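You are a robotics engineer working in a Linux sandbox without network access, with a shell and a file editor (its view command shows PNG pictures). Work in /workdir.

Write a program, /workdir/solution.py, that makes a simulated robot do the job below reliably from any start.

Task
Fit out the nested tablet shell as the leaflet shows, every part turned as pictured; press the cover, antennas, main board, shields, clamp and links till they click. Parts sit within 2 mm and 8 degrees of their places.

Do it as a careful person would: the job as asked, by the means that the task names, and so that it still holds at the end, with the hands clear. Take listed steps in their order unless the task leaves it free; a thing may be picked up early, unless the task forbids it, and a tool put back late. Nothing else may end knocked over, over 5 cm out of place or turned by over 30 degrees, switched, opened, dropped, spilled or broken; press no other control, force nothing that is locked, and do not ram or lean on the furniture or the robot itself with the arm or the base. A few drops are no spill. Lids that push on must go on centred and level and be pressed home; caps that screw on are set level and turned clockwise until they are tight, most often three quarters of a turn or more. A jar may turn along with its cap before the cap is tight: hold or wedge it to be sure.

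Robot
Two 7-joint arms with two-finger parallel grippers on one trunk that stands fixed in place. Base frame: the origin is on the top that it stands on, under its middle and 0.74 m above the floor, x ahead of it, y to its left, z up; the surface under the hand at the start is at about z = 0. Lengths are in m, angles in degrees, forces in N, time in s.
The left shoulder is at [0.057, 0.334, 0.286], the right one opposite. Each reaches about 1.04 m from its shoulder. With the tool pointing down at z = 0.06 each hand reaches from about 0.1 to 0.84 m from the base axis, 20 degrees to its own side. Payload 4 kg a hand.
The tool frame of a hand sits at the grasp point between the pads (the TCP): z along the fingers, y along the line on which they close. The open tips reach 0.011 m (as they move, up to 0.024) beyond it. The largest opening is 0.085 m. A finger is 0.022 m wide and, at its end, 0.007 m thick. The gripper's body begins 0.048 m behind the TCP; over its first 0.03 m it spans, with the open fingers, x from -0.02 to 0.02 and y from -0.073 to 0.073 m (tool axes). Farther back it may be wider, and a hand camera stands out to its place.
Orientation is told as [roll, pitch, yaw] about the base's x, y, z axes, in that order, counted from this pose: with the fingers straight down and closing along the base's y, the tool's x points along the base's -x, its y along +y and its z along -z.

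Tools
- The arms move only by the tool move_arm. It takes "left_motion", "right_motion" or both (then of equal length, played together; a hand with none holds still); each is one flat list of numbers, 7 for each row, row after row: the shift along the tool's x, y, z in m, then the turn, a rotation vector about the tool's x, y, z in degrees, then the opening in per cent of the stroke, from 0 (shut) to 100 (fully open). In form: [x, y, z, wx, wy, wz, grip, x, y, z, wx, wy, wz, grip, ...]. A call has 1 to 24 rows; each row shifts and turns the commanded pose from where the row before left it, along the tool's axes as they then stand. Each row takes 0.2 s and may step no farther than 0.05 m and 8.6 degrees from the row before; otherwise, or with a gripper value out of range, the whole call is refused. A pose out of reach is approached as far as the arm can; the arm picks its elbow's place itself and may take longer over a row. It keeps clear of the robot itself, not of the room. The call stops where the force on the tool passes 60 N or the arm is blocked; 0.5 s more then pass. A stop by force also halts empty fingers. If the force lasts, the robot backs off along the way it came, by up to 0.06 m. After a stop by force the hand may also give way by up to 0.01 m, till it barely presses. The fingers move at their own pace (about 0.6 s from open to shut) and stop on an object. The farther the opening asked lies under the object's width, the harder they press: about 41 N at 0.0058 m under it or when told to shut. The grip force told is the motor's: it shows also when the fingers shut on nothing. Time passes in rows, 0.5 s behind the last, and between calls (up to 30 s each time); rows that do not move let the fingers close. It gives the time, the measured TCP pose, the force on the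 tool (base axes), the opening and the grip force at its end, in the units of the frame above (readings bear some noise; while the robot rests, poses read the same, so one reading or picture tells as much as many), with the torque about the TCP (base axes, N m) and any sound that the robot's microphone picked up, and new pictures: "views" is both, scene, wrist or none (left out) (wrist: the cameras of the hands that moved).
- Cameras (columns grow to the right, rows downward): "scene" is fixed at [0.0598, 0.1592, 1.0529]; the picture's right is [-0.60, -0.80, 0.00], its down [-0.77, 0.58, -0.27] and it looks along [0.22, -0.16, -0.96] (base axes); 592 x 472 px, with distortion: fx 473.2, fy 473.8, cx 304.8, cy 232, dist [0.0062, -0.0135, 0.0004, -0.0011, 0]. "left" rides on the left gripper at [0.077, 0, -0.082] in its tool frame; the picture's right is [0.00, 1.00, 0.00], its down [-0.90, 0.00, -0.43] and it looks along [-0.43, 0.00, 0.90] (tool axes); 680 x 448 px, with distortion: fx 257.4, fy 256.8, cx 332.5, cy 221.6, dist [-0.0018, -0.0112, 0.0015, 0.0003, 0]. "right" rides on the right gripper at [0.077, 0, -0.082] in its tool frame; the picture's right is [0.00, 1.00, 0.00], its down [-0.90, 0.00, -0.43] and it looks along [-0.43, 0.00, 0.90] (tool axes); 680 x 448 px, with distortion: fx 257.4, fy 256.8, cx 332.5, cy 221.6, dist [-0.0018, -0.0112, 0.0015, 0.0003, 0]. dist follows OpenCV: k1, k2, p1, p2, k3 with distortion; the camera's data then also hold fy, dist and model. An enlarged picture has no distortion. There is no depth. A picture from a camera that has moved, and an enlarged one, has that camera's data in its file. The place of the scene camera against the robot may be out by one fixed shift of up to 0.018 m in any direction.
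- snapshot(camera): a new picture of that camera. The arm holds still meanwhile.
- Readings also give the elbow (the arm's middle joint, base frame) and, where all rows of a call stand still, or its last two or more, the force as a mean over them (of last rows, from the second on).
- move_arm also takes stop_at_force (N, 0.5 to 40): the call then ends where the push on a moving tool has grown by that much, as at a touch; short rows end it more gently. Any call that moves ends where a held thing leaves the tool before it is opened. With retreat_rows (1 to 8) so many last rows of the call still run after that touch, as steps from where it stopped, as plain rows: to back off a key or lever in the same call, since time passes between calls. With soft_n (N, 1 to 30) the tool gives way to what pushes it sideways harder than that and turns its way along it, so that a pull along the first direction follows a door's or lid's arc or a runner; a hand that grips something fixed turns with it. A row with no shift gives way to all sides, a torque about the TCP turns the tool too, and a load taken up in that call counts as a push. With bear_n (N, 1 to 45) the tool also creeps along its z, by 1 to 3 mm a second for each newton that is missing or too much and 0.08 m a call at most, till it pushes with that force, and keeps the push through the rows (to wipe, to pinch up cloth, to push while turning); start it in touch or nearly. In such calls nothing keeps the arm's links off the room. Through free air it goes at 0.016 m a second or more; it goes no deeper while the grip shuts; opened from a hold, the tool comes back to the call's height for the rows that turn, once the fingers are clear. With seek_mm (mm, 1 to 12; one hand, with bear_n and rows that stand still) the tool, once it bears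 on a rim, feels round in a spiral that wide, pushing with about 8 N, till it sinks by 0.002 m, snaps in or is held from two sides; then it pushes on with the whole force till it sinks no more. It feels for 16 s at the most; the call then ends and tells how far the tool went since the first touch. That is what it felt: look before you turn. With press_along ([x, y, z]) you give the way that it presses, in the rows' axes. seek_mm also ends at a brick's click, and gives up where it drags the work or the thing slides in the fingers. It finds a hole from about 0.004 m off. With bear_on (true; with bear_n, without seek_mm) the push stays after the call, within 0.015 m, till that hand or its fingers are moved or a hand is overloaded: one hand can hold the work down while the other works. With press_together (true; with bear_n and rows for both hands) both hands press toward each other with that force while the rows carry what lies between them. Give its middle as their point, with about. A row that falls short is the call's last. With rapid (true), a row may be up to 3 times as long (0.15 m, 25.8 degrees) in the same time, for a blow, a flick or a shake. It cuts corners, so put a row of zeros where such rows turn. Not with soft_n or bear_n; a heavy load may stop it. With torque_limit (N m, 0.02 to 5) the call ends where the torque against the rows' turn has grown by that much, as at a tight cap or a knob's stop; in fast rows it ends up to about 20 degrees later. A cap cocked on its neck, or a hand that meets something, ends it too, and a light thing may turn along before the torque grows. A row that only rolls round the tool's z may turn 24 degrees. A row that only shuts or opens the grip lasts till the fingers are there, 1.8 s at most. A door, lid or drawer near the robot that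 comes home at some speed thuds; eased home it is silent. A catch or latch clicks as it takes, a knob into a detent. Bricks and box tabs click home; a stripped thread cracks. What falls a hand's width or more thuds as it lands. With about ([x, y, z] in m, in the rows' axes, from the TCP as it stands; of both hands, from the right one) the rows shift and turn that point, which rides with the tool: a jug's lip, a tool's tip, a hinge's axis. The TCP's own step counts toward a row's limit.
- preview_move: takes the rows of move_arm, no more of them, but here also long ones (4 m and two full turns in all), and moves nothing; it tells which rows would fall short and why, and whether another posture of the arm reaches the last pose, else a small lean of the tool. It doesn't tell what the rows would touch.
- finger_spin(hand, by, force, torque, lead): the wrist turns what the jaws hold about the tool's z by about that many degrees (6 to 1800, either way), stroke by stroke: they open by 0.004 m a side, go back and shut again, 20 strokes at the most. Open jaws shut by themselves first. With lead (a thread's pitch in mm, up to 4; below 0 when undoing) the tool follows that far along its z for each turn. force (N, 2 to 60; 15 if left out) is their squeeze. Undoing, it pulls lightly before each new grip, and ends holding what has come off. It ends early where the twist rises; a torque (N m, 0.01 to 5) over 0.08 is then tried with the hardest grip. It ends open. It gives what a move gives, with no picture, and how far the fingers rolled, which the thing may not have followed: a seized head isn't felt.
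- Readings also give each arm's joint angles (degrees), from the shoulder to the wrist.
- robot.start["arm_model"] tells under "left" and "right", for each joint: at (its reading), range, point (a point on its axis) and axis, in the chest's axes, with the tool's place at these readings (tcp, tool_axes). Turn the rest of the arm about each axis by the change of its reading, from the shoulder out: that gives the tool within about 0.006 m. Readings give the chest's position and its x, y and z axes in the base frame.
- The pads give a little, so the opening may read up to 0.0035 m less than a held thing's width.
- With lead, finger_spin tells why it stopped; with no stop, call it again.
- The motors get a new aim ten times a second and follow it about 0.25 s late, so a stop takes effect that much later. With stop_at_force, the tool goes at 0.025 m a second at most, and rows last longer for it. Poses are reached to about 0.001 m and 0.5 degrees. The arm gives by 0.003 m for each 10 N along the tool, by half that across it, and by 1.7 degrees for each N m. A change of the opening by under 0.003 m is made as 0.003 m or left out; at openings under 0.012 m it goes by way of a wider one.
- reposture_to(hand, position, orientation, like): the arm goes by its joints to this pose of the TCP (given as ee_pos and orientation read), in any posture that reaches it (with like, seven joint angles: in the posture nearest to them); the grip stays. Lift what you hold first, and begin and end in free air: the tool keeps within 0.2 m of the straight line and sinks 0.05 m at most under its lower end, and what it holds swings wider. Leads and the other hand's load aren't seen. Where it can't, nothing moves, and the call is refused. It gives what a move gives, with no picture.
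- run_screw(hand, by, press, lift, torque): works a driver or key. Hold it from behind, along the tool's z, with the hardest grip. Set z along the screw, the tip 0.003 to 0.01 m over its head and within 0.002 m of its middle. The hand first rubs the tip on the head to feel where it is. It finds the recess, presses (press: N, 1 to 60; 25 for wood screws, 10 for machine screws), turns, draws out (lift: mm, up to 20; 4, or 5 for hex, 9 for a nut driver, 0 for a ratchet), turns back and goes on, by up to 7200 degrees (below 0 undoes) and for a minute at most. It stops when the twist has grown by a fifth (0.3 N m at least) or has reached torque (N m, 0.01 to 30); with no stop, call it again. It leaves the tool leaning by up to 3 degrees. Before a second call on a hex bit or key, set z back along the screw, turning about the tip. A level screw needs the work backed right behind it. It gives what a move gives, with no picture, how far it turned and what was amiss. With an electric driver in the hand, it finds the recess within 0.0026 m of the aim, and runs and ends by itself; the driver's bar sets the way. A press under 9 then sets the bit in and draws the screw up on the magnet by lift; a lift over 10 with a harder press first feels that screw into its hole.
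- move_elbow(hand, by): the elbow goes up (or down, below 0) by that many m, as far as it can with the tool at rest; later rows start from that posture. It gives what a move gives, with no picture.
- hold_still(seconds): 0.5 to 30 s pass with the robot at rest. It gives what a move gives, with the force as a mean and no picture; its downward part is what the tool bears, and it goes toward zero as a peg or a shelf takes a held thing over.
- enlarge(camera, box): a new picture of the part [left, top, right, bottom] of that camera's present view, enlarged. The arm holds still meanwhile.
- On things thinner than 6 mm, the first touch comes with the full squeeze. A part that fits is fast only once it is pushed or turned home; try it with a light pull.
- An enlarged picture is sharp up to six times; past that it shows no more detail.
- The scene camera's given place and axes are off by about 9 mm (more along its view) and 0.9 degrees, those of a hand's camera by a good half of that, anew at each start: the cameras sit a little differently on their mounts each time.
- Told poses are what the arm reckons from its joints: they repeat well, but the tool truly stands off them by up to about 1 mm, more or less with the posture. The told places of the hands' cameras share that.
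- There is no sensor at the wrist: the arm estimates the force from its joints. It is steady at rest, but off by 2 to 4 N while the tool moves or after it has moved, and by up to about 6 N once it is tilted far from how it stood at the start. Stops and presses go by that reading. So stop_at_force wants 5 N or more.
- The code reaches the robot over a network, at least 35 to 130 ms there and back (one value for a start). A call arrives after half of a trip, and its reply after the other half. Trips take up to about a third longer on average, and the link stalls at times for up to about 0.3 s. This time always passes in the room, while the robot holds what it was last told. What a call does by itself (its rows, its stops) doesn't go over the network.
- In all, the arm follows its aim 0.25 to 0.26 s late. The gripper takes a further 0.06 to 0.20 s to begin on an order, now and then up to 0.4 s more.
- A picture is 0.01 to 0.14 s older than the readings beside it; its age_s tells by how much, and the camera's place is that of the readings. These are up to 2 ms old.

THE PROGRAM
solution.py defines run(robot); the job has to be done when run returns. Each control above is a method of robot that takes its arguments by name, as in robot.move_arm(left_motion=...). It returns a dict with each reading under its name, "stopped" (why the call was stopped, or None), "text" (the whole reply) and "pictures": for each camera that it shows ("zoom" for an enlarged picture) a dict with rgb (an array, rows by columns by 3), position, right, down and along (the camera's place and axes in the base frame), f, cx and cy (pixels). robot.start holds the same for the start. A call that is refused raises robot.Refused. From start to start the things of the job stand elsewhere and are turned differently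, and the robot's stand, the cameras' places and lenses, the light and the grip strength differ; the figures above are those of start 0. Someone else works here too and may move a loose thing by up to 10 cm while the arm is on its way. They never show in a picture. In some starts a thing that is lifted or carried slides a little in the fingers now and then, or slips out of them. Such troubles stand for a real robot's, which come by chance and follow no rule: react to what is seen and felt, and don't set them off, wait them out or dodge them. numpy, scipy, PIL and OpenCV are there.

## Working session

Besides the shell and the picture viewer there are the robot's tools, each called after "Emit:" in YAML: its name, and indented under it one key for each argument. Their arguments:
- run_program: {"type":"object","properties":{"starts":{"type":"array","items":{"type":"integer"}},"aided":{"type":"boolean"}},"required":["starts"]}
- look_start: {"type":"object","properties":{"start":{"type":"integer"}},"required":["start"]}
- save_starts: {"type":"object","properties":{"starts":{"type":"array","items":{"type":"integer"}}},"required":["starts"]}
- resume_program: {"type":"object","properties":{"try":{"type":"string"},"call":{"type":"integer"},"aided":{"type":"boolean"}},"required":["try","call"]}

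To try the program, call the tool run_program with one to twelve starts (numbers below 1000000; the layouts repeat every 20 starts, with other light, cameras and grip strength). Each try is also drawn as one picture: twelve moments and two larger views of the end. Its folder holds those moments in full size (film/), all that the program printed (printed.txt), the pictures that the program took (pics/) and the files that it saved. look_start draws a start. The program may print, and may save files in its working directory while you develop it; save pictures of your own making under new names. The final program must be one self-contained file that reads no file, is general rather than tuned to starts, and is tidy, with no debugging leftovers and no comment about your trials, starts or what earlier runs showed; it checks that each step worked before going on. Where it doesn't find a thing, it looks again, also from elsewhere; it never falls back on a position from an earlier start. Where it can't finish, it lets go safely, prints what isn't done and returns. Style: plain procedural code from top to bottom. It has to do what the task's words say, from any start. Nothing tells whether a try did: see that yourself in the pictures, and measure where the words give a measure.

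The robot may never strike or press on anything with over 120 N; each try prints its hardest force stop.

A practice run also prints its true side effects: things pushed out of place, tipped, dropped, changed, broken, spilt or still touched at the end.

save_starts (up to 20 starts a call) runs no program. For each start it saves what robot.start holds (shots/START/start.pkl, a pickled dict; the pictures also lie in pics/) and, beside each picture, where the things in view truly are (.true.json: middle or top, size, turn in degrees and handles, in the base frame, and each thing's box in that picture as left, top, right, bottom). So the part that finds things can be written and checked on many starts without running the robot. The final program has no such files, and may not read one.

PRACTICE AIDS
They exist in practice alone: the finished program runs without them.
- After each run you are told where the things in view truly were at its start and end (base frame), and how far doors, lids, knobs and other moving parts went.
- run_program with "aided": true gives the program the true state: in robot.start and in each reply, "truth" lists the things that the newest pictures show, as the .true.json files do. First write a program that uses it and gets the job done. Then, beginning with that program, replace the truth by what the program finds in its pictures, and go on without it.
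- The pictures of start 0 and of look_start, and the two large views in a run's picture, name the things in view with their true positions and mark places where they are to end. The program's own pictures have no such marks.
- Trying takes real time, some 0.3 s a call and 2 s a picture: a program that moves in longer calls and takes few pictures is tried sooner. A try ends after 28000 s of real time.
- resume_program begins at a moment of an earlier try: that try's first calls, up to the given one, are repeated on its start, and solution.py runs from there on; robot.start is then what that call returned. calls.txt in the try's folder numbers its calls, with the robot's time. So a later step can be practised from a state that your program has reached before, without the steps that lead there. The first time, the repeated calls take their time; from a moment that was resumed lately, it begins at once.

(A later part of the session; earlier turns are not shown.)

```bash
cd /workdir && wc -l src/*.py devlib.py && cat src/a_motion.py
```

```text
  406 src/a_motion.py
  150 src/b_shell.py
  239 src/c_parts.py
  192 src/d_plan.py
  160 src/e_look.py
  109 src/f_handle.py
  120 src/g_run.py
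  187 devlib.py
 1563 total
from collections import namedtuple
from functools import lru_cache
from itertools import islice
from types import SimpleNamespace

import cv2
import numpy as np
from scipy.ndimage import gaussian_filter1d, maximum_filter1d
from scipy.optimize import least_squares
from scipy.spatial.transform import Rotation

# A frame maps its own points to the base: origin + axes @ point.
Frame = namedtuple("Frame", "origin axes")
# A pose of a hand: its TCP, its turn about the vertical, its lean about the closing line and the slope of that line.
Pose = namedtuple("Pose", "position yaw lean roll", defaults=[0.0, 0.0])

UP = np.array([0.0, 0.0, 1.0])
ORIGIN = Frame(np.zeros(3), np.eye(3))
FINGERS_DOWN = np.diag([-1.0, 1.0, -1.0])
STROKE = 85.0
CLEAR_HEIGHT = 65.0
UPPER_ARM, FOREARM, WRIST_BEHIND = 420.8, 314.3, 309.5
WRIST_REACH = (252.0, 715.0)
LEAST_SHOULDER_BEND = np.radians(12)
WRIST_DEAD_ZONE = 25.0
# How far the fingertips reach beyond the TCP at these openings.
TIP_GAPS = [0.0, 12.0, 21.0, 30.0, 45.0, 50.5, 69.0, 85.0]
TIP_REACH = [23.9, 24.0, 23.8, 23.3, 21.6, 20.6, 16.3, 10.8]
# The outermost points of a hand in its tool frame: fingertips, knuckles, camera and wrist.
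HAND_OUTLINE = np.array([(x, y * side, z) for side in (-1, 1) for x, y, z in (
    (11, 40, 20), (-11, 40, 20), (20, 73, -48), (-20, 73, -48), (98, 20, -68), (50, 50, -140), (-50, 50, -140))])


class Trouble(Exception):
    """A step did not work out."""


class Missing(Trouble):
    """A part is not where it was thought to be."""


class OutOfSight(Missing):
    """A hand cannot bring its camera over a place."""


# ---------------------------------------------------------------- geometry

def turn(axis, degrees):
    return Rotation.from_euler(axis, degrees, degrees=True).as_matrix()


def small_turn(vector):
    return Rotation.from_rotvec(vector, degrees=True).as_matrix()


def wrap(degrees, period=360.0):
    return (degrees + period / 2) % period - period / 2


def level_frame(x, y, z, yaw):
    return Frame(np.array([x, y, z], float), turn("z", yaw))


def yaw_of(frame):
    return np.degrees(np.arctan2(frame.axes[1, 0], frame.axes[0, 0]))


def tilt_of(frame):
    return np.degrees(np.arccos(np.clip(frame.axes[2, 2], -1, 1)))


def outward(frame, points):
    return frame.origin + np.asarray(points, float) @ frame.axes.T


def inward(frame, points):
    return (np.asarray(points, float) - frame.origin) @ frame.axes


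def compose(outer, inner):
    return Frame(outward(outer, inner.origin), outer.axes @ inner.axes)


def relative(outer, frame):
    return Frame(inward(outer, frame.origin), outer.axes.T @ frame.axes)


def at_level(frame, level):
    return frame._replace(origin=np.array([*frame.origin[:2], level]))


def levelled(frame):
    return level_frame(*frame.origin, yaw_of(frame))


def nudged(frame, change):
    return compose(frame, Frame(np.asarray(change[:3], float), small_turn(change[3:])))


def corners(half_x, half_y, z=0.0):
    return np.array([[-half_x, -half_y, z], [half_x, -half_y, z], [half_x, half_y, z], [-half_x, half_y, z]])


# ---------------------------------------------------------------- moving the hands

def tool_frame(pose):
    return Frame(np.asarray(pose.position, float), turn("ZYX", pose[1:]) @ FINGERS_DOWN)


def pose_of(tool):
    return Pose(tool.origin, *Rotation.from_matrix(tool.axes @ FINGERS_DOWN).as_euler("ZYX", degrees=True))


def raised(pose, by):
    return pose._replace(position=pose.position + UP * by)


def at_height(pose, z):
    return raised(pose, z - pose.position[2])


def make_hand(robot, name):
    """The record of one arm: its readings, its last aim and what is known of its camera."""
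    start = robot.start
    shoulder = np.add(start["chest position"], start["arm_model"][name]["point"][1]) * 1000
    hand = SimpleNamespace(robot=robot, name=name, side=1 if name == "left" else -1, shoulder=shoulder,
                           opening=STROKE, tip_error=0.0, shell=None, parked=False, clicked=False)
    take_reading(hand, start)
    hand.aim = hand.tool
    hand.lens = start["pictures"][name]
    hand.mount = relative(hand.tool, told_camera(hand.lens))
    hand.mount_error = ORIGIN
    pose = pose_of(hand.tool)
    winding = bearing(hand, pose) + 180 - hand.side * hand.joints[6]
    hand.pose = pose._replace(yaw=winding + wrap(pose.yaw - winding))
    return hand


def take_reading(hand, reply):
    axes = turn("xyz", reply[hand.name + "_orientation"]) @ FINGERS_DOWN
    hand.tool = Frame(np.array(reply[hand.name + "_ee_pos"]) * 1000, axes)
    hand.gap = reply[hand.name + "_finger_gap"] * 1000
    hand.squeeze = reply[hand.name + "_gripper_force"]
    hand.force = np.array(reply[hand.name + "_contact_force"])
    hand.joints = reply[hand.name + "_joint angles"]
    hand.clicked |= "snap" in reply["text"] or "click" in reply["text"]


def tip_reach(hand, gap):
    return np.interp(gap, TIP_GAPS, TIP_REACH) + hand.tip_error


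def wrist_from_shoulder(hand, pose):
    return outward(tool_frame(pose), [0, 0, -WRIST_BEHIND]) - hand.shoulder


def bearing(hand, pose):
    x, y, _ = wrist_from_shoulder(hand, pose)
    return np.degrees(np.arctan2(y, x))


def unwound(hand, pose):
    """The same pose with its yaw counted so that the last joint stays inside its range on the way."""
    base = bearing(hand, pose)
    return pose._replace(yaw=base + (pose.yaw - base) % 360)


def clear_of_room(hand, pose):
    """Whether the hand keeps off the leaflet that leans behind the shell, and off the ends of the bench."""
    if hand.shell is None:
        return True
    x, y, z = inward(hand.shell, outward(tool_frame(pose), HAND_OUTLINE)).T
    return bool(np.all((np.abs(x) < 640) & (y < np.where(np.abs(x) < 300, 130 + z / 2, 350))))


def out_of_range(hand, pose):
    """How far the wrist is too far out (above 0) or too far in (below 0), which includes an upright upper arm."""
    x, y, z = wrist_from_shoulder(hand, pose)
    near, far = np.sqrt(np.maximum(np.square(WRIST_REACH) - z ** 2, 0))
    below_elbow = UPPER_ARM * np.cos(LEAST_SHOULDER_BEND) - z
    near = max(near, UPPER_ARM * np.sin(LEAST_SHOULDER_BEND) + np.sqrt(max(FOREARM ** 2 - below_elbow ** 2, 0)))
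    return np.hypot(x, y) - np.clip(np.hypot(x, y), near, far)


def within_reach(hand, pose):
    return (out_of_range(hand, pose) == 0 and clear_of_room(hand, pose)
            and abs(wrap(pose.yaw - bearing(hand, pose))) >= WRIST_DEAD_ZONE)


def path(hand, start, goal, step, angle):
    """Tool frames from start to goal: a straight line, bent where the wrist would come too near or too far."""
    at_ends = [0, out_of_range(hand, start), out_of_range(hand, goal)]
    line = np.linspace([*start.position, *start[1:]], [*goal.position, *goal[1:]], 40)
    for row in line[1:-1]:
        pose = Pose(row[:3], *row[3:])
        excess = out_of_range(hand, pose)
        row[:3] -= turn("z", bearing(hand, pose))[:, 0] * (excess - np.clip(excess, min(at_ends), max(at_ends)))
    steps = np.diff(line, axis=0)
    lengths = np.maximum(np.linalg.norm(steps[:, :3], axis=1) / step, np.linalg.norm(steps[:, 3:], axis=1) / angle)
    gone = np.cumsum([0, *(lengths + 1e-9)])
    stops = np.linspace(0, gone[-1], int(np.ceil(gone[-1])) + 1)[1:]
    rows = np.column_stack([np.interp(stops, gone, column) for column in line.T])
    return [tool_frame(Pose(row[:3], *row[3:])) for row in rows]


def rows_along(start, frames, opening):
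    rows = []
    for before, frame in zip([start] + frames, frames):
        step = relative(before, frame)
        spin = Rotation.from_matrix(step.axes).as_rotvec(degrees=True)
        rows += [*(step.origin / 1000), *spin, np.clip(100 * opening / STROKE, 0, 100)]
    return [float(value) for value in rows]


def send(hand, frames, **options):
    """Moves the tool through these frames and gives the reply of the last call."""
    hand.parked = False
    for first in range(0, len(frames), 24):
        batch = frames[first:first + 24]
        motion = {hand.name + "_motion": rows_along(hand.aim, batch, hand.opening)}
        reply = hand.robot.move_arm(**motion, views="none", **options)
        take_reading(hand, reply)
        hand.aim = batch[-1]
        if reply["stopped"] or "fell short" in reply["text"]:
            hand.aim, hand.pose = hand.tool, unwound(hand, pose_of(hand.tool))
            break
    return reply


def trust_reading(hand, share):
    """In free air the measured pose tells where the robot's own aim lies."""
    error = relative(hand.aim, hand.tool)
    spin = Rotation.from_matrix(error.axes).as_rotvec(degrees=True)
    hand.aim = compose(hand.aim, Frame(error.origin * share, small_turn(spin * share)))


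def move(hand, goal, step=35.0, **options):
    """One move to the goal, which may end in contact."""
    goal = unwound(hand, goal)
    frames = path(hand, hand.pose, goal, step, 7.5)
    hand.pose = goal
    return send(hand, frames, **options)


def go(hand, goal, step=35.0, across=5.0, upward=5.0):
    """Moves through free air and checks that the hand got there; it aims anew till it is within these bounds."""
    for _ in range(12):
        reply = move(hand, goal, step)
        miss = hand.tool.origin - goal.position
        if reply["stopped"] or np.linalg.norm(miss) > 5 or np.linalg.norm(hand.force) > 12:
            raise Trouble(f"the {hand.name} hand did not get through ({reply['stopped'] or 'something holds it back'})")
        trust_reading(hand, 0.4)
        if np.all(np.abs(miss) <= [across, across, upward]):
            break


def travel(hand, goal, height, step=35.0):
    """Goes up to a free height, across, and down to the goal."""
    height = max(height, min(goal.position[2], hand.pose.position[2]))
    if hand.pose.position[2] < height - 1:
        go(hand, at_height(hand.pose, height), step)
    go(hand, at_height(goal, max(height, goal.position[2])), step)
    if goal.position[2] < height:
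        go(hand, goal, step)


def set_opening(hand, opening):
    hand.opening = opening
    return send(hand, [hand.aim])


def can_follow(hand, poses):
    """Whether the arm reaches these poses one after the other, clear of the rest of the robot."""
    if not all(within_reach(hand, pose) for pose in poses):
        return False
    frames, before = [], hand.pose
    for pose in poses:
        pose = unwound(hand, pose)
        frames += path(hand, before, pose, 150.0, 60.0)
        before = pose
    motion = {hand.name + "_motion": rows_along(hand.aim, frames[:24], hand.opening)}
    try:
        return "fall short" not in hand.robot.preview_move(**motion)["text"]
    except hand.robot.Refused:
        return False


def askew(hand, degrees):
    """Whether the elbow has wandered to one side by so much, or over the shoulder."""
    return abs(hand.joints[2]) > degrees or hand.joints[1] < 0


def park(hand):
    """Takes the hand high up in front of its shoulder, clear of the work and of the other arm, with the elbow upright."""
    if hand.parked:
        return
    poses = {angle: Pose(hand.shoulder + turn("z", hand.side * angle) @ [405, 0, 195], 180.0) for angle in (0, 10, 20)}
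    angle = max(angle for angle, pose in poses.items() if angle == 0 or hand.shell and within_reach(hand, pose))
    go(hand, at_height(hand.pose, max(hand.pose.position[2], 110.0)))
    move(hand, poses[angle])
    if askew(hand, 25) or hand.pose.position[2] != poses[angle].position[2]:
        try:
            take_reading(hand, hand.robot.reposture_to(hand=hand.name, position=list(poses[angle].position / 1000),
                                                       orientation=[0, 0, 180], like=[-angle, 15, 0, 58, 0, 107, angle]))
        except hand.robot.Refused:
            take_reading(hand, hand.robot.move_elbow(hand=hand.name, by=0.2))
        hand.aim, hand.pose = hand.tool, unwound(hand, pose_of(hand.tool))
    if np.linalg.norm(hand.tool.origin - poses[angle].position) > 20:
        raise Trouble(f"the {hand.name} hand does not get out of the way")
    hand.parked = True


def take_turn(hand, hands):
    """Gives the bench to one hand."""
    for each in sorted(hands, key=lambda each: each is hand):
        if each is not hand or askew(each, 55):
            park(each)


# ---------------------------------------------------------------- pictures

def told_camera(picture):
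    left, _, right = np.linalg.svd(np.array([picture["right"], picture["down"], picture["along"]]).T)
    return Frame(np.array(picture["position"]) * 1000, left @ right)


def make_view(hand, picture):
    """A picture with its camera's frame; the camera's place is reckoned from the TCP, on which it rides."""
    axes = told_camera(picture).axes
    told = Frame(hand.tool.origin + axes @ hand.mount.axes.T @ hand.mount.origin, axes)
    return SimpleNamespace(image=picture["rgb"], told=told, camera=compose(told, hand.mount_error), tool=hand.tool,
                           focal=np.array([picture["f"], picture.get("fy", picture["f"])]), dist=picture.get("dist"),
                           centre=np.array([picture["cx"], picture["cy"]]) - 0.5)


def project(view, points):
    seen = inward(view.camera, points)
    flat = seen[..., :2] / np.maximum(seen[..., 2:], 1.0)
    if view.dist is not None:
        k1, k2, p1, p2, k3 = view.dist
        x, y = flat[..., 0], flat[..., 1]
        r2 = np.minimum(x * x + y * y, 3.0)
        radial = 1 + r2 * (k1 + r2 * (k2 + r2 * k3))
        flat = np.stack([x * radial + 2 * p1 * x * y + p2 * (r2 + 2 * x * x),
                         y * radial + p1 * (r2 + 2 * y * y) + 2 * p2 * x * y], -1)
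    return flat * view.focal + view.centre


def sample(view, points):
    """The colours at a grid of points, and which of them lie in the picture."""
    pixels = project(view, points).astype(np.float32)
    height, width = view.image.shape[:2]
    inside = np.all((pixels > 1) & (pixels < [width - 2, height - 2]), -1)
    colours = cv2.remap(view.image.astype(np.float32), pixels[..., 0], pixels[..., 1], cv2.INTER_LINEAR)
    return colours, inside


def plan_grid(half_x, half_y, pitch):
    x = np.arange(-round(half_x / pitch), round(half_x / pitch) + 1) * pitch
    y = np.arange(-round(half_y / pitch), round(half_y / pitch) + 1) * pitch
    return np.stack(np.broadcast_arrays(x[None, :], y[:, None], 0.0), -1)


def wide_view(hand):
    return make_view(hand, hand.robot.snapshot(camera=hand.name)["pictures"][hand.name])


def close_view(hand, points):
    """An enlarged picture that takes in these points, as far as the camera sees them, once the arm is at rest."""
    take_reading(hand, hand.robot.hold_still(seconds=0.5))
    whole = make_view(hand, hand.lens)
    whole.camera = compose(compose(hand.tool, hand.mount), hand.mount_error)
    pixels = project(whole, points)
    size = np.array(whole.image.shape[1::-1])
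    low, high = np.clip(pixels.min(0), 0, size), np.clip(pixels.max(0), 0, size)
    extent = np.maximum(high - low, size / 6)
    low = np.clip((low + high - extent) / 2, 0, size - extent)
    box = [int(value) for value in (*low, *(low + extent))]
    return make_view(hand, hand.robot.enlarge(camera=hand.name, box=box)["pictures"]["zoom"])


def pose_to_see(point, yaw, height, ahead, aside):
    """The pose at which the camera sees the point so many degrees ahead of straight down, and so many aside."""
    offset = (height + 82 - point[2]) * np.tan(np.radians([ahead, aside, 0])) - [77, 0, 0]
    return Pose(np.array([point[0], point[1], height]) - turn("z", yaw) @ offset, yaw)


def viewpoints(hand, point, yaw, height, ahead=7, turns=(0, 45, -45, 90, -90, 135, -135, 180)):
    """The poses from which the camera sees a point, each with how far it is from the one asked for."""
    options = []
    for turned in turns:
        for higher in (0, 40, 80, 120, 160):
            for further, aside in ((0, 0), (-12, 0), (13, 0), (26, 0), (0, 12), (0, -12), (0, 24), (0, -24)):
                pose = pose_to_see(point, yaw + turned, height + higher, ahead + further, aside)
                if within_reach(hand, pose):
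                    options.append((abs(turned) / 90 + higher / 40 + abs(aside) / 10 + abs(further) / 12, pose))
    return options


def go_to_look(hand, options):
    """Goes with open fingers to the cheapest of these poses that the arm can get to."""
    for _, pose in sorted(options, key=lambda option: option[0])[:12]:
        if can_follow(hand, [pose]):
            hand.opening = STROKE
            return travel(hand, pose, CLEAR_HEIGHT)
    raise OutOfSight(f"the {hand.name} camera cannot get there")
```

```bash
cd /workdir && cat src/b_shell.py src/c_parts.py
```

```text
# ---------------------------------------------------------------- the shell

FLOOR = 13.5
BOSSES = np.array([(-22, -67), (12, -67), (72, -66), (110, -64), (-111, -30), (-111, 30),
                   (20, 67), (72, 66), (110, 64)], float)
BOSSES = np.column_stack([BOSSES, np.full(len(BOSSES), 2.75)])


def spot_nest(view):
    """The rough frame of the nest, a light rim round a dark shell, up to half a turn."""
    pitch = 2.0
    below = level_frame(*view.camera.origin[:2], FLOOR, 0)
    grid = outward(below, plan_grid(350, 650, pitch))
    colours, inside = sample(view, grid)
    grey = np.where(inside, colours.min(-1), np.median(colours[inside])).astype(np.float32)
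    best = (0.0, None)
    for yaw in np.arange(-180, 0, 3.0):
        x, y, _ = np.abs(plan_grid(170, 170, pitch) @ turn("z", yaw)).transpose(2, 0, 1)
        rim = np.maximum(x - 118, y - 73)
        pattern = np.select([rim < 0, rim < 14], [0.0, 1.0], 0.1).astype(np.float32)
        fit = cv2.matchTemplate(grey, pattern, cv2.TM_CCOEFF_NORMED, mask=(rim < 24).astype(np.float32))
        fit[~np.isfinite(fit) | (fit > 1)] = 0
        row, column = np.unravel_index(fit.argmax(), fit.shape)
        if fit[row, column] > best[0]:
            half = len(pattern) // 2
            best = (fit[row, column], level_frame(*grid[row + half, column + half], yaw))
    if best[0] < 0.5:
        raise Trouble("the nest does not show")
    return best[1]


def peak_offset(before, at, after):
    return 0.5 * (before - after) / np.minimum(before - 2 * at + after, -1e-9)


def find_bosses(view, shell, search):
    """The shell's brass inserts that show in the view: their numbers and the rays to them."""
    pitch, half = 0.15, 18
    radius = np.linalg.norm(plan_grid(half * pitch, half * pitch, pitch), axis=-1)
    ring = cv2.GaussianBlur(((radius > 0.7) & (radius < 1.65)).astype(np.float32), (0, 0), 1.5)
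    numbers, rays = [], []
    for number, boss in enumerate(BOSSES):
        grid = outward(shell, boss + plan_grid(search + half * pitch, search + half * pitch, pitch))
        colours, inside = sample(view, grid)
        brass = colours[..., 0] - colours[..., 2] + 0.3 * colours.mean(-1)
        fit = cv2.matchTemplate(brass, ring, cv2.TM_CCOEFF_NORMED)
        fit *= cv2.erode(inside.astype(np.uint8), np.ones(ring.shape, np.uint8))[half:-half, half:-half]
        row, column = np.unravel_index(fit.argmax(), fit.shape)
        if fit[row, column] > 0.78 and 0 < min(row, column) and max(row, column) < len(fit) - 1:
            fine = [peak_offset(*fit[row, column - 1:column + 2]), peak_offset(*fit[row - 1:row + 2, column]), 0]
            ray = inward(view.camera, grid[row + half, column + half] + shell.axes @ fine * pitch)
            numbers.append(number)
            rays.append(ray[:2] / ray[2])
    return np.array(numbers, int), np.reshape(rays, (-1, 2))


def boss_misses(camera, shell, numbers, rays):
    """How far, in mm across the line of sight, the inserts lie from the rays to them."""
    seen = inward(camera, outward(shell, BOSSES[numbers]))
    return seen[:, :2] - rays * seen[:, 2:]


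def adjust_camera(hand, sightings):
    """Fits the camera's true seat on the hand and the shell's frame to all sightings of the inserts."""
    def unpack(values):
        mount_error = Frame(values[:3], small_turn(values[3:6]))
        shell = level_frame(*(hand.shell.origin + [*values[6:8], 0]), yaw_of(hand.shell) + values[8])
        return mount_error, shell, values[9:].reshape(-1, 6)

    def misses(values):
        mount_error, shell, arm_errors = unpack(values)
        found = []
        for (told, numbers, rays), error in zip(sightings, arm_errors):
            camera = compose(told, mount_error)
            camera = Frame(camera.origin + error[:3], small_turn(error[3:]) @ camera.axes)
            found.append(boss_misses(camera, shell, numbers, rays).ravel() / 0.05)
        priors = [values[:3] / 6, values[3:6] / 0.6, (arm_errors / [0.3, 0.3, 0.2, 0.06, 0.06, 0.03]).ravel()]
        return np.concatenate(found + priors)

    solution = least_squares(misses, np.zeros(9 + 6 * len(sightings)), loss="soft_l1", f_scale=2.0)
    hand.mount_error, hand.shell, _ = unpack(solution.x)
    return 0.05 * np.median(np.abs(solution.fun[:sum(rays.size for _, _, rays in sightings)]))


def calibrate(hand, shell):
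    """Looks at the shell from several sides, to learn where it and this hand's camera truly are."""
    hand.shell, sightings = shell, []
    for angle, height in ((0, 170), (45, 220), (90, 210), (135, 220), (180, 170), (225, 220), (270, 210), (315, 220)):
        if len(sightings) == 5:
            break
        try:
            yaw = yaw_of(shell) % 180 - 90 + hand.side * angle
            go_to_look(hand, viewpoints(hand, hand.shell.origin, yaw, height, turns=[0]))
        except OutOfSight:
            continue
        view = close_view(hand, outward(hand.shell, corners(130, 85)))
        options = [hand.shell]
        if not sightings:
            options.append(compose(hand.shell, level_frame(0, 0, 0, 180)))
        results = [find_bosses(view, option, 13.0) for option in options]
        best = int(np.argmax([len(numbers) for numbers, _ in results]))
        if len(results[best][0]) >= (4 if sightings else 6):
            hand.shell = options[best]
            sightings.append((view.told, *results[best]))
            miss = adjust_camera(hand, sightings)
    if len(sightings) < 3 or miss > 0.15:
        raise Trouble(f"the {hand.name} camera does not see the shell well enough")


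def feel_floor(hand):
    """Touches the shell's floor with the shut fingers, which tells their true height."""
    for spot in ((19, 31, 0), (19, -31, 0), (-73, 0, 0)):
        for angle in (90, 180):
            above = Pose(outward(hand.shell, spot) + UP * (TIP_REACH[0] + 4), yaw_of(hand.shell) + angle * hand.side)
            if can_follow(hand, [above]):
                hand.opening = 0.0
                travel(hand, above, 90.0)
                move(hand, raised(above, -6.5), step=1.5)
                hand.tip_error = hand.tool.origin[2] + 0.1 - FLOOR - TIP_REACH[0]
                move(hand, raised(above, 30))
                if abs(hand.tip_error) > 1.8:
                    raise Trouble("the shell's floor is not where the camera sees it")
                return
    raise Trouble(f"the {hand.name} hand does not reach the shell")


def find_shell(hands):
    """Looks down from several places until the nest shows, and fits both arms to the shell in it."""
    for x, y in ((400, 100), (400, -100), (400, 300), (400, -300), (460, 150), (360, -100)):
        hand = hands[0] if y > 0 else hands[1]
        pose = Pose(np.array([x, y, 340.0]), 0.0, 15.0)
        pose = pose._replace(yaw=hand.side * max(0, hand.side * bearing(hand, pose) + 35))
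        try:
            take_turn(hand, hands)
            if not can_follow(hand, [pose]):
                continue
            travel(hand, pose, 250.0)
            shell = spot_nest(wide_view(hand))
            for each in sorted(hands, key=lambda each: each.parked):
                take_turn(each, hands)
                calibrate(each, shell)
                feel_floor(each)
                shell = each.shell
            return
        except Trouble as trouble:
            print(f"{trouble}; looking from elsewhere")
            for each in hands:
                each.shell = None
    raise Trouble("the shell is nowhere to be seen")

# ---------------------------------------------------------------- what the parts look like

# A mark is a block or disc of one colour, in the axes that its part has when fitted, with z = 0 at the part's foot.
Mark = namedtuple("Mark", "x y half_x half_y bottom top colour round")
# The first mark of a kind is its body. 'period' is the least turn after which it looks the same,
# and 'skirt' is how far its foot hangs down round the stand that it lies on.
Kind = namedtuple("Kind", "name size period marks skirt", defaults=[0.0])

MAT, TABLE, SHELL_GREY = (150, 160, 172), (60, 90, 80), (62, 62, 70)
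BLACK, STEEL, WHITE, CREAM = (48, 47, 46), (180, 175, 172), (215, 210, 208), (215, 205, 180)
BEIGE, GOLD, ORANGE, RED = (170, 157, 132), (175, 150, 85), (195, 105, 50), (180, 52, 50)


def block(x, y, length, width, bottom, top, colour):
    return Mark(x, y, length / 2, width / 2, bottom, top, colour, False)


def patch(x, y, length, width, height, colour):
    return block(x, y, length, width, height, height, colour)


def disc(x, y, diameter, bottom, top, colour):
    return Mark(x, y, diameter / 2, diameter / 2, bottom, top, colour, True)


def shield(name, width, colour):
    holes = [disc(x, y * (width / 2 - 4), 1.2, 3, 3, BLACK) for x in (-10, 10) for y in (-1, 1)]
    return Kind(name, (28, width, 3), 180, (block(0, 0, 28, width, 0, 3, colour), *holes), skirt=2.0)


CHARGING_BOARD = Kind("charging board", (25, 44, 3), 360, (
    block(0, 0, 25, 44, 0, 1.4, (40, 38, 36)), block(5.5, 17.9, 12.6, 6.4, 1.4, 2.6, BEIGE),
    block(-7.2, 14.4, 8.4, 13, 1.4, 2.6, STEEL), block(-2.3, 0.2, 7, 14.4, 1.4, 2.6, STEEL),
    block(-8.5, -14.5, 6.2, 13, 1.4, 2.6, BEIGE), block(6.8, -18, 9.8, 6.4, 1.4, 2.6, STEEL),
    block(9.1, 0, 7.6, 8.6, 1.4, 3, STEEL), block(-9.1, 0, 3.6, 12.5, 1.4, 2.4, CREAM),
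    disc(8.3, 11.5, 5.5, 1.4, 1.4, BEIGE), disc(8.3, -11.5, 5.5, 1.4, 1.4, BEIGE), disc(-1.1, -18.1, 4.6, 1.4, 2, STEEL)))
COVER = Kind("port cover", (12, 30, 5), 180, (
    block(0, 0, 12, 30, 0, 5, (215, 205, 192)), disc(0, 12, 2.6, 5, 5, STEEL), disc(0, -12, 2.6, 5, 5, STEEL)))
SPEAKER = Kind("speaker", (20, 30, 6), 180, (
    block(0, 0, 19.7, 29.7, 0.8, 5.2, BLACK), block(0, 0, 15, 23, 5.5, 6, STEEL), patch(0, 0, 10.6, 18.4, 6, (58, 60, 68)),
    patch(0, 0, 6, 14, 6, STEEL)))
MOTOR = Kind("motor", (12, 12, 5), 0, (disc(0, 0, 12, 0, 5, STEEL), disc(0, 0, 8.8, 5, 5, RED)))
JACK = Kind("headphone jack", (14, 12, 6), 360, (
    block(0, 0, 14, 12, 0, 6, (70, 155, 80)), patch(0, 2.45, 5.2, 7.1, 6, BLACK),
    *[patch(x, -4.3, 2.6, 2.8, 6, GOLD) for x in (-4.6, 0, 4.6)]))
KEYS = Kind("volume keys", (24, 12, 6), 360, (
    block(0, -1.7, 24, 8.6, 0, 6, ORANGE), *[block(x, 4.3, 10.8, 3.4, 1, 5, STEEL) for x in (-5.9, 5.9)]))
FRONT_CAMERA = Kind("front camera", (12, 12, 6), 90, (
    block(0, 0, 12, 12, 0, 4.5, BLACK), disc(0, 0, 7.8, 6, 6, STEEL), disc(0, 0, 3.9, 6, 6, (35, 65, 150))))
REAR_CAMERA = Kind("rear camera", (14, 14, 6), 90, (
    block(0, 0, 14, 14, 0, 5.5, (200, 155, 50)), patch(0, 0, 8, 8, 6, (225, 200, 125))))
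ANTENNA = Kind("antenna", (26, 14, 5), 180, (
    block(0, 0, 26, 14, 0, 5, (62, 100, 175)), *[patch(x, 0, 1.3, 9.3, 5, GOLD) for x in (-9, -4.5, 0, 4.5, 9)],
    *[patch(x, y, 4.5, 1.3, 5, GOLD) for x, y in ((-6.75, 4), (-2.25, -4), (2.25, 4), (6.75, -4))]))
MAIN_BOARD = Kind("main board", (50, 88, 4), 360, (
    block(0, 0, 50, 88, 0, 1.6, (35, 100, 55)), block(-17, 0, 16, 14, 1.6, 3, STEEL),
    block(21.5, 0, 7, 14, 1.6, 3, CREAM), block(20, 33, 5.2, 8.2, 1.6, 2.5, CREAM),
    block(20, -33, 5.2, 8.2, 1.6, 2.5, CREAM), patch(-3, 24, 26, 24, 3.5, STEEL), patch(-3, 24, 24, 22, 3.5, BLACK),
    patch(-3, -22, 26, 16, 3.5, STEEL), patch(-3, -22, 24, 14, 3.5, BLACK)))
LARGE_SHIELD = shield("large shield", 26, (205, 202, 198))
SMALL_SHIELD = shield("small shield", 18, (200, 112, 55))
CLAMP = Kind("ribbon clamp", (10, 24, 6), 180, (
    block(0, 0, 10, 24, 0, 6, (210, 180, 45)), disc(0, 9, 2.6, 6, 6, STEEL), disc(0, -9, 2.6, 6, 6, STEEL)))
CELL = Kind("battery cell", (90, 44, 4), 360, (
    block(0, 0, 90, 44, 0, 4, (170, 168, 168)), block(-40.25, 0, 9.5, 44, 0, 4, (205, 140, 35)),
    patch(4.6, 0, 74, 38, 4, WHITE), patch(4.6, -4.7, 74, 1.5, 4, (55, 90, 160))))
LINK = Kind("battery link", (39, 12, 4), 360, (
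    block(0, 0, 39, 12, 2, 4, RED), block(-15, 0, 9, 12, 0, 4, BLACK), patch(15.3, 0, 5.6, 9.1, 4, STEEL)),
    skirt=1.0)


def topmost_marks(kind, points):
    """The number of the mark that shows at each point from above, or -1 beside the part."""
    numbers = np.full(points.shape[:-1], -1)
    for number, mark in enumerate(kind.marks):
        x, y = np.abs(points[..., 0] - mark.x) / mark.half_x, np.abs(points[..., 1] - mark.y) / mark.half_y
        numbers[(np.hypot(x, y) if mark.round else np.maximum(x, y)) < 1] = number
    return numbers


def paint(kind, points, ground):
    return np.array([mark.colour for mark in kind.marks] + [ground], np.float32)[topmost_marks(kind, points)]


def rim_of(mark, spacing):
    """Points along a mark's outline and the outward directions there."""
    if mark.round:
        angles = np.linspace(0, 2 * np.pi, max(8, int(6.3 * mark.half_x / spacing)), endpoint=False)
        normals = np.column_stack([np.cos(angles), np.sin(angles)])
        return [mark.x, mark.y] + normals * mark.half_x, normals
    points, normals, half = [], [], np.array([mark.half_x, mark.half_y])
    for normal in np.array([(1.0, 0), (-1, 0), (0, 1), (0, -1)]):
        span = half @ np.abs(normal[::-1]) - 0.5
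        count = round(2 * span / spacing)
        for along in (np.arange(count) + 0.5) / max(count, 1) * 2 * span - span:
            points.append([mark.x, mark.y] + normal * half + normal[::-1] * along)
            normals.append(normal)
    return np.array(points), np.array(normals)


@lru_cache(maxsize=None)
def edges_of(kind):
    """Where the colour changes: points at the edges' tops, outward directions, and how far the sides go down."""
    found = []
    for number, mark in enumerate(kind.marks):
        points, normals = rim_of(mark, max(0.7, max(kind.size) / 40))
        inner, outer = (points + normals * step for step in (-0.2, 0.2))
        shows = (topmost_marks(kind, inner) == number) & (topmost_marks(kind, outer) < number)
        shows &= np.any(paint(kind, inner, MAT) != paint(kind, outer, MAT), axis=-1)
        beside = np.array([other.top for other in kind.marks] + [0])[topmost_marks(kind, outer)]
        depths = mark.top - np.clip(beside, mark.bottom, mark.top)
        found += [(*point, mark.top, *normal, 0, depth)
                  for point, normal, depth in zip(points[shows], normals[shows], depths[shows])]
    found = np.array(found)
    return found[:, :3], found[:, 3:6], found[:, 6]


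# ---------------------------------------------------------------- finding parts in pictures

def tones(colours):
    """Brightness and two hues, such that more or less light only shifts the first."""
    red, green, blue = np.moveaxis(np.log(colours + 20), -1, 0)
    return np.stack([(red + green + blue) / 6, red - blue, green - (red + blue) / 2], -1).astype(np.float32)


def spot_parts(view, kind, middle, half, ground, count):
    """The likeliest rough frames of a part, with their scores, in a square round the middle at that level."""
    pitch = np.clip(max(kind.size) / 30, 0.8, 2.0)
    grid = middle + UP * kind.size[2] + plan_grid(half + max(kind.size), half + max(kind.size), pitch / 2)
    colours, inside = sample(view, grid[:-1, :-1])
    colours[~inside] = np.median(colours[inside], axis=0) if inside.any() else 0
    picture = tones(cv2.resize(colours, None, fx=0.5, fy=0.5, interpolation=cv2.INTER_AREA))
    radius = np.hypot(*kind.size[:2]) / 2 + 4
    yaws = np.arange(0, kind.period or 1, 6.0 if max(kind.size) > 35 else 10.0)
    fits = []
    for yaw in yaws:
        points = plan_grid(radius, radius, pitch) @ turn("z", yaw)
        pattern = tones(cv2.GaussianBlur(paint(kind, points, ground), (0, 0), 0.7))
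        mask = np.all(np.abs(points[..., :2]) < np.array(kind.size[:2]) / 2 + 3.5, -1).astype(np.float32)
        pattern = (pattern - pattern[mask > 0].mean(0)) * mask[..., None]
        spread = cv2.filter2D((picture ** 2).sum(-1), -1, mask) - (cv2.filter2D(picture, -1, mask) ** 2).sum(-1) / mask.sum()
        match = sum(cv2.filter2D(picture[..., n], -1, pattern[..., n]) for n in range(3))
        fits.append(2 * match / (np.maximum(spread, 0) + (pattern ** 2).sum()))
    best, which, places = np.max(fits, axis=0), np.argmax(fits, axis=0), grid[:-1:2, :-1:2] + [pitch / 4, pitch / 4, 0]
    best[np.abs(places - middle)[..., :2].max(-1) > half] = -1
    found = []
    for _ in range(count):
        at = np.unravel_index(best.argmax(), best.shape)
        found.append((best[at], level_frame(*places[at][:2], middle[2], yaws[which[at]])))
        best[np.linalg.norm(places - places[at], axis=-1) < min(kind.size[:2])] = -1
    return found


def edge_profiles(view, kind, frame, offsets):
    """How sharply the colour changes across each edge of the part, and how each edge shifts as the part moves."""
    points, normals, depths = edges_of(kind)
    eye = inward(frame, view.camera.origin)
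    side_shows = np.sum((eye - points) * normals, -1) > 0
    points = points - np.outer(depths * side_shows, UP)
    colours, inside = sample(view, outward(frame, points[:, None] + offsets[:, None] * normals[:, None]))
    step = offsets[1] - offsets[0]
    blur = max(0.12, 0.8 * np.linalg.norm(eye) / view.focal[0])
    slope = gaussian_filter1d(np.log(colours + 20), blur / step, axis=1, order=1) * 2.5 * blur / step
    rays = points - eye
    facing = normals - np.outer(np.sum(rays * normals, -1) / rays[:, 2], UP)
    seen = inside[:, len(offsets) // 2]
    return (np.linalg.norm(slope, axis=-1) * inside)[seen], np.hstack([facing, np.radians(np.cross(points, facing))])[seen]


def slide_onto_edges(view, kind, frame, shift, angle):
    """Tries all shifts and turns of the part in its own plane, up to these sizes, and gives the best."""
    step, radius = 0.1, np.hypot(*kind.size[:2]) / 2
    count = int((1.5 * shift + np.radians(angle) * radius) / step) + 6
    strength, rates = edge_profiles(view, kind, frame, np.arange(-count, count + 1) * step)
    if not len(strength):
        return frame
    strength = maximum_filter1d(strength / (strength + 0.15), 3, axis=1)
    shifts = np.arange(-shift, shift + 0.01, 0.25)
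    turns = np.linspace(-angle, angle, 2 * int(np.radians(angle) * radius / 0.3) + 3) if kind.period else [0.0]
    tries = np.stack(np.meshgrid(shifts, shifts, turns), -1).reshape(-1, 3)
    scores = sum(row[np.rint(tries @ rate[[0, 1, 5]] / step).astype(int) + count] for row, rate in zip(strength, rates))
    x, y, yaw = tries[np.argmax(scores)]
    return nudged(frame, [x, y, 0, 0, 0, yaw])


def settle_on_edges(views, kind, frame, freedom):
    """Fits the frame to the nearest edges, as far as 'freedom' lets it shift and turn; also gives the share that fit."""
    offsets = np.linspace(-1.5, 1.5, 61)
    freedom = np.array(freedom, float) * [1, 1, 1, 1, 1, kind.period > 0] + 1e-3
    total = np.zeros(6)
    for width in (0.45, 0.35, 0.25, 0.25):
        strength, rates = map(np.concatenate, zip(*[edge_profiles(view, kind, frame, offsets) for view in views]))
        peaks = (strength >= maximum_filter1d(strength, 3, axis=1)) & (strength > 0.04)
        worth = peaks * strength / (strength + 0.15) * np.exp(-0.5 * (offsets / width) ** 2)
        misses, weights = offsets[worth.argmax(1)], worth.max(1, initial=0) / 0.3 ** 2
        change = np.linalg.solve(rates.T * weights @ rates + np.diag(freedom ** -2),
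                                 rates.T @ (weights * misses) - total * freedom ** -2)
        frame, total = nudged(frame, change), total + change
    fitting = np.sum((weights > 0) & (np.abs(misses) < 0.26))
    return frame, fitting / max(len(misses), 0.6 * len(views) * len(edges_of(kind)[0]))


def fit_part(view, kind, guess, shift, angle):
    """The part's frame near a guess in the same plane, and the share of its edges that the picture bears out."""
    frame = slide_onto_edges(view, kind, guess, shift, angle)
    frame = slide_onto_edges(view, kind, frame, 1.0, 2.0)
    return settle_on_edges([view], kind, frame, (2, 2, 0, 0, 0, 3))


def either_way(kind, frame):
    """The frame and, if the part looks different that way round, the same frame half a turn on."""
    return [frame, nudged(frame, [0, 0, 0, 0, 0, 180])][:2 if kind.period == 360 else 1]


def edge_support(view, kind, frame):
    """How strongly the picture shows edges just where the part would have them."""
    offsets = np.linspace(-1.0, 1.0, 21)
    strength, _ = edge_profiles(view, kind, frame, offsets)
    worth = strength / (strength + 0.1) * np.exp(-0.5 * (offsets / 0.35) ** 2)
    return worth.max(1).sum() / max(len(worth), 1)


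def colour_miss(view, kind, frame):
    """How far the part's colours lie from those in the picture, whatever the light; marks too fine to show don't count."""
    points = plan_grid(kind.size[0] / 2, kind.size[1] / 2, max(kind.size) / 60).reshape(1, -1, 3)
    numbers = topmost_marks(kind, points)
    points[..., 2] = np.array([mark.top for mark in kind.marks])[numbers]
    colours, inside = sample(view, outward(frame, points))
    pixel = np.linalg.norm(frame.origin - view.camera.origin) / view.focal[0]
    shown = {}
    for number, mark in enumerate(kind.marks):
        if np.sum(inside & (numbers == number)) > 20 and min(mark.half_x, mark.half_y) > 2 * pixel:
            shown.setdefault(mark.colour, []).extend(colours[inside & (numbers == number)])
    if not shown:
        return np.inf
    misses = tones(np.array([np.median(seen, axis=0) for seen in shown.values()])) - tones(np.array(list(shown), float))
    misses[:, 0] -= np.median(misses[:, 0])
    return np.linalg.norm(misses, axis=-1).mean()
```

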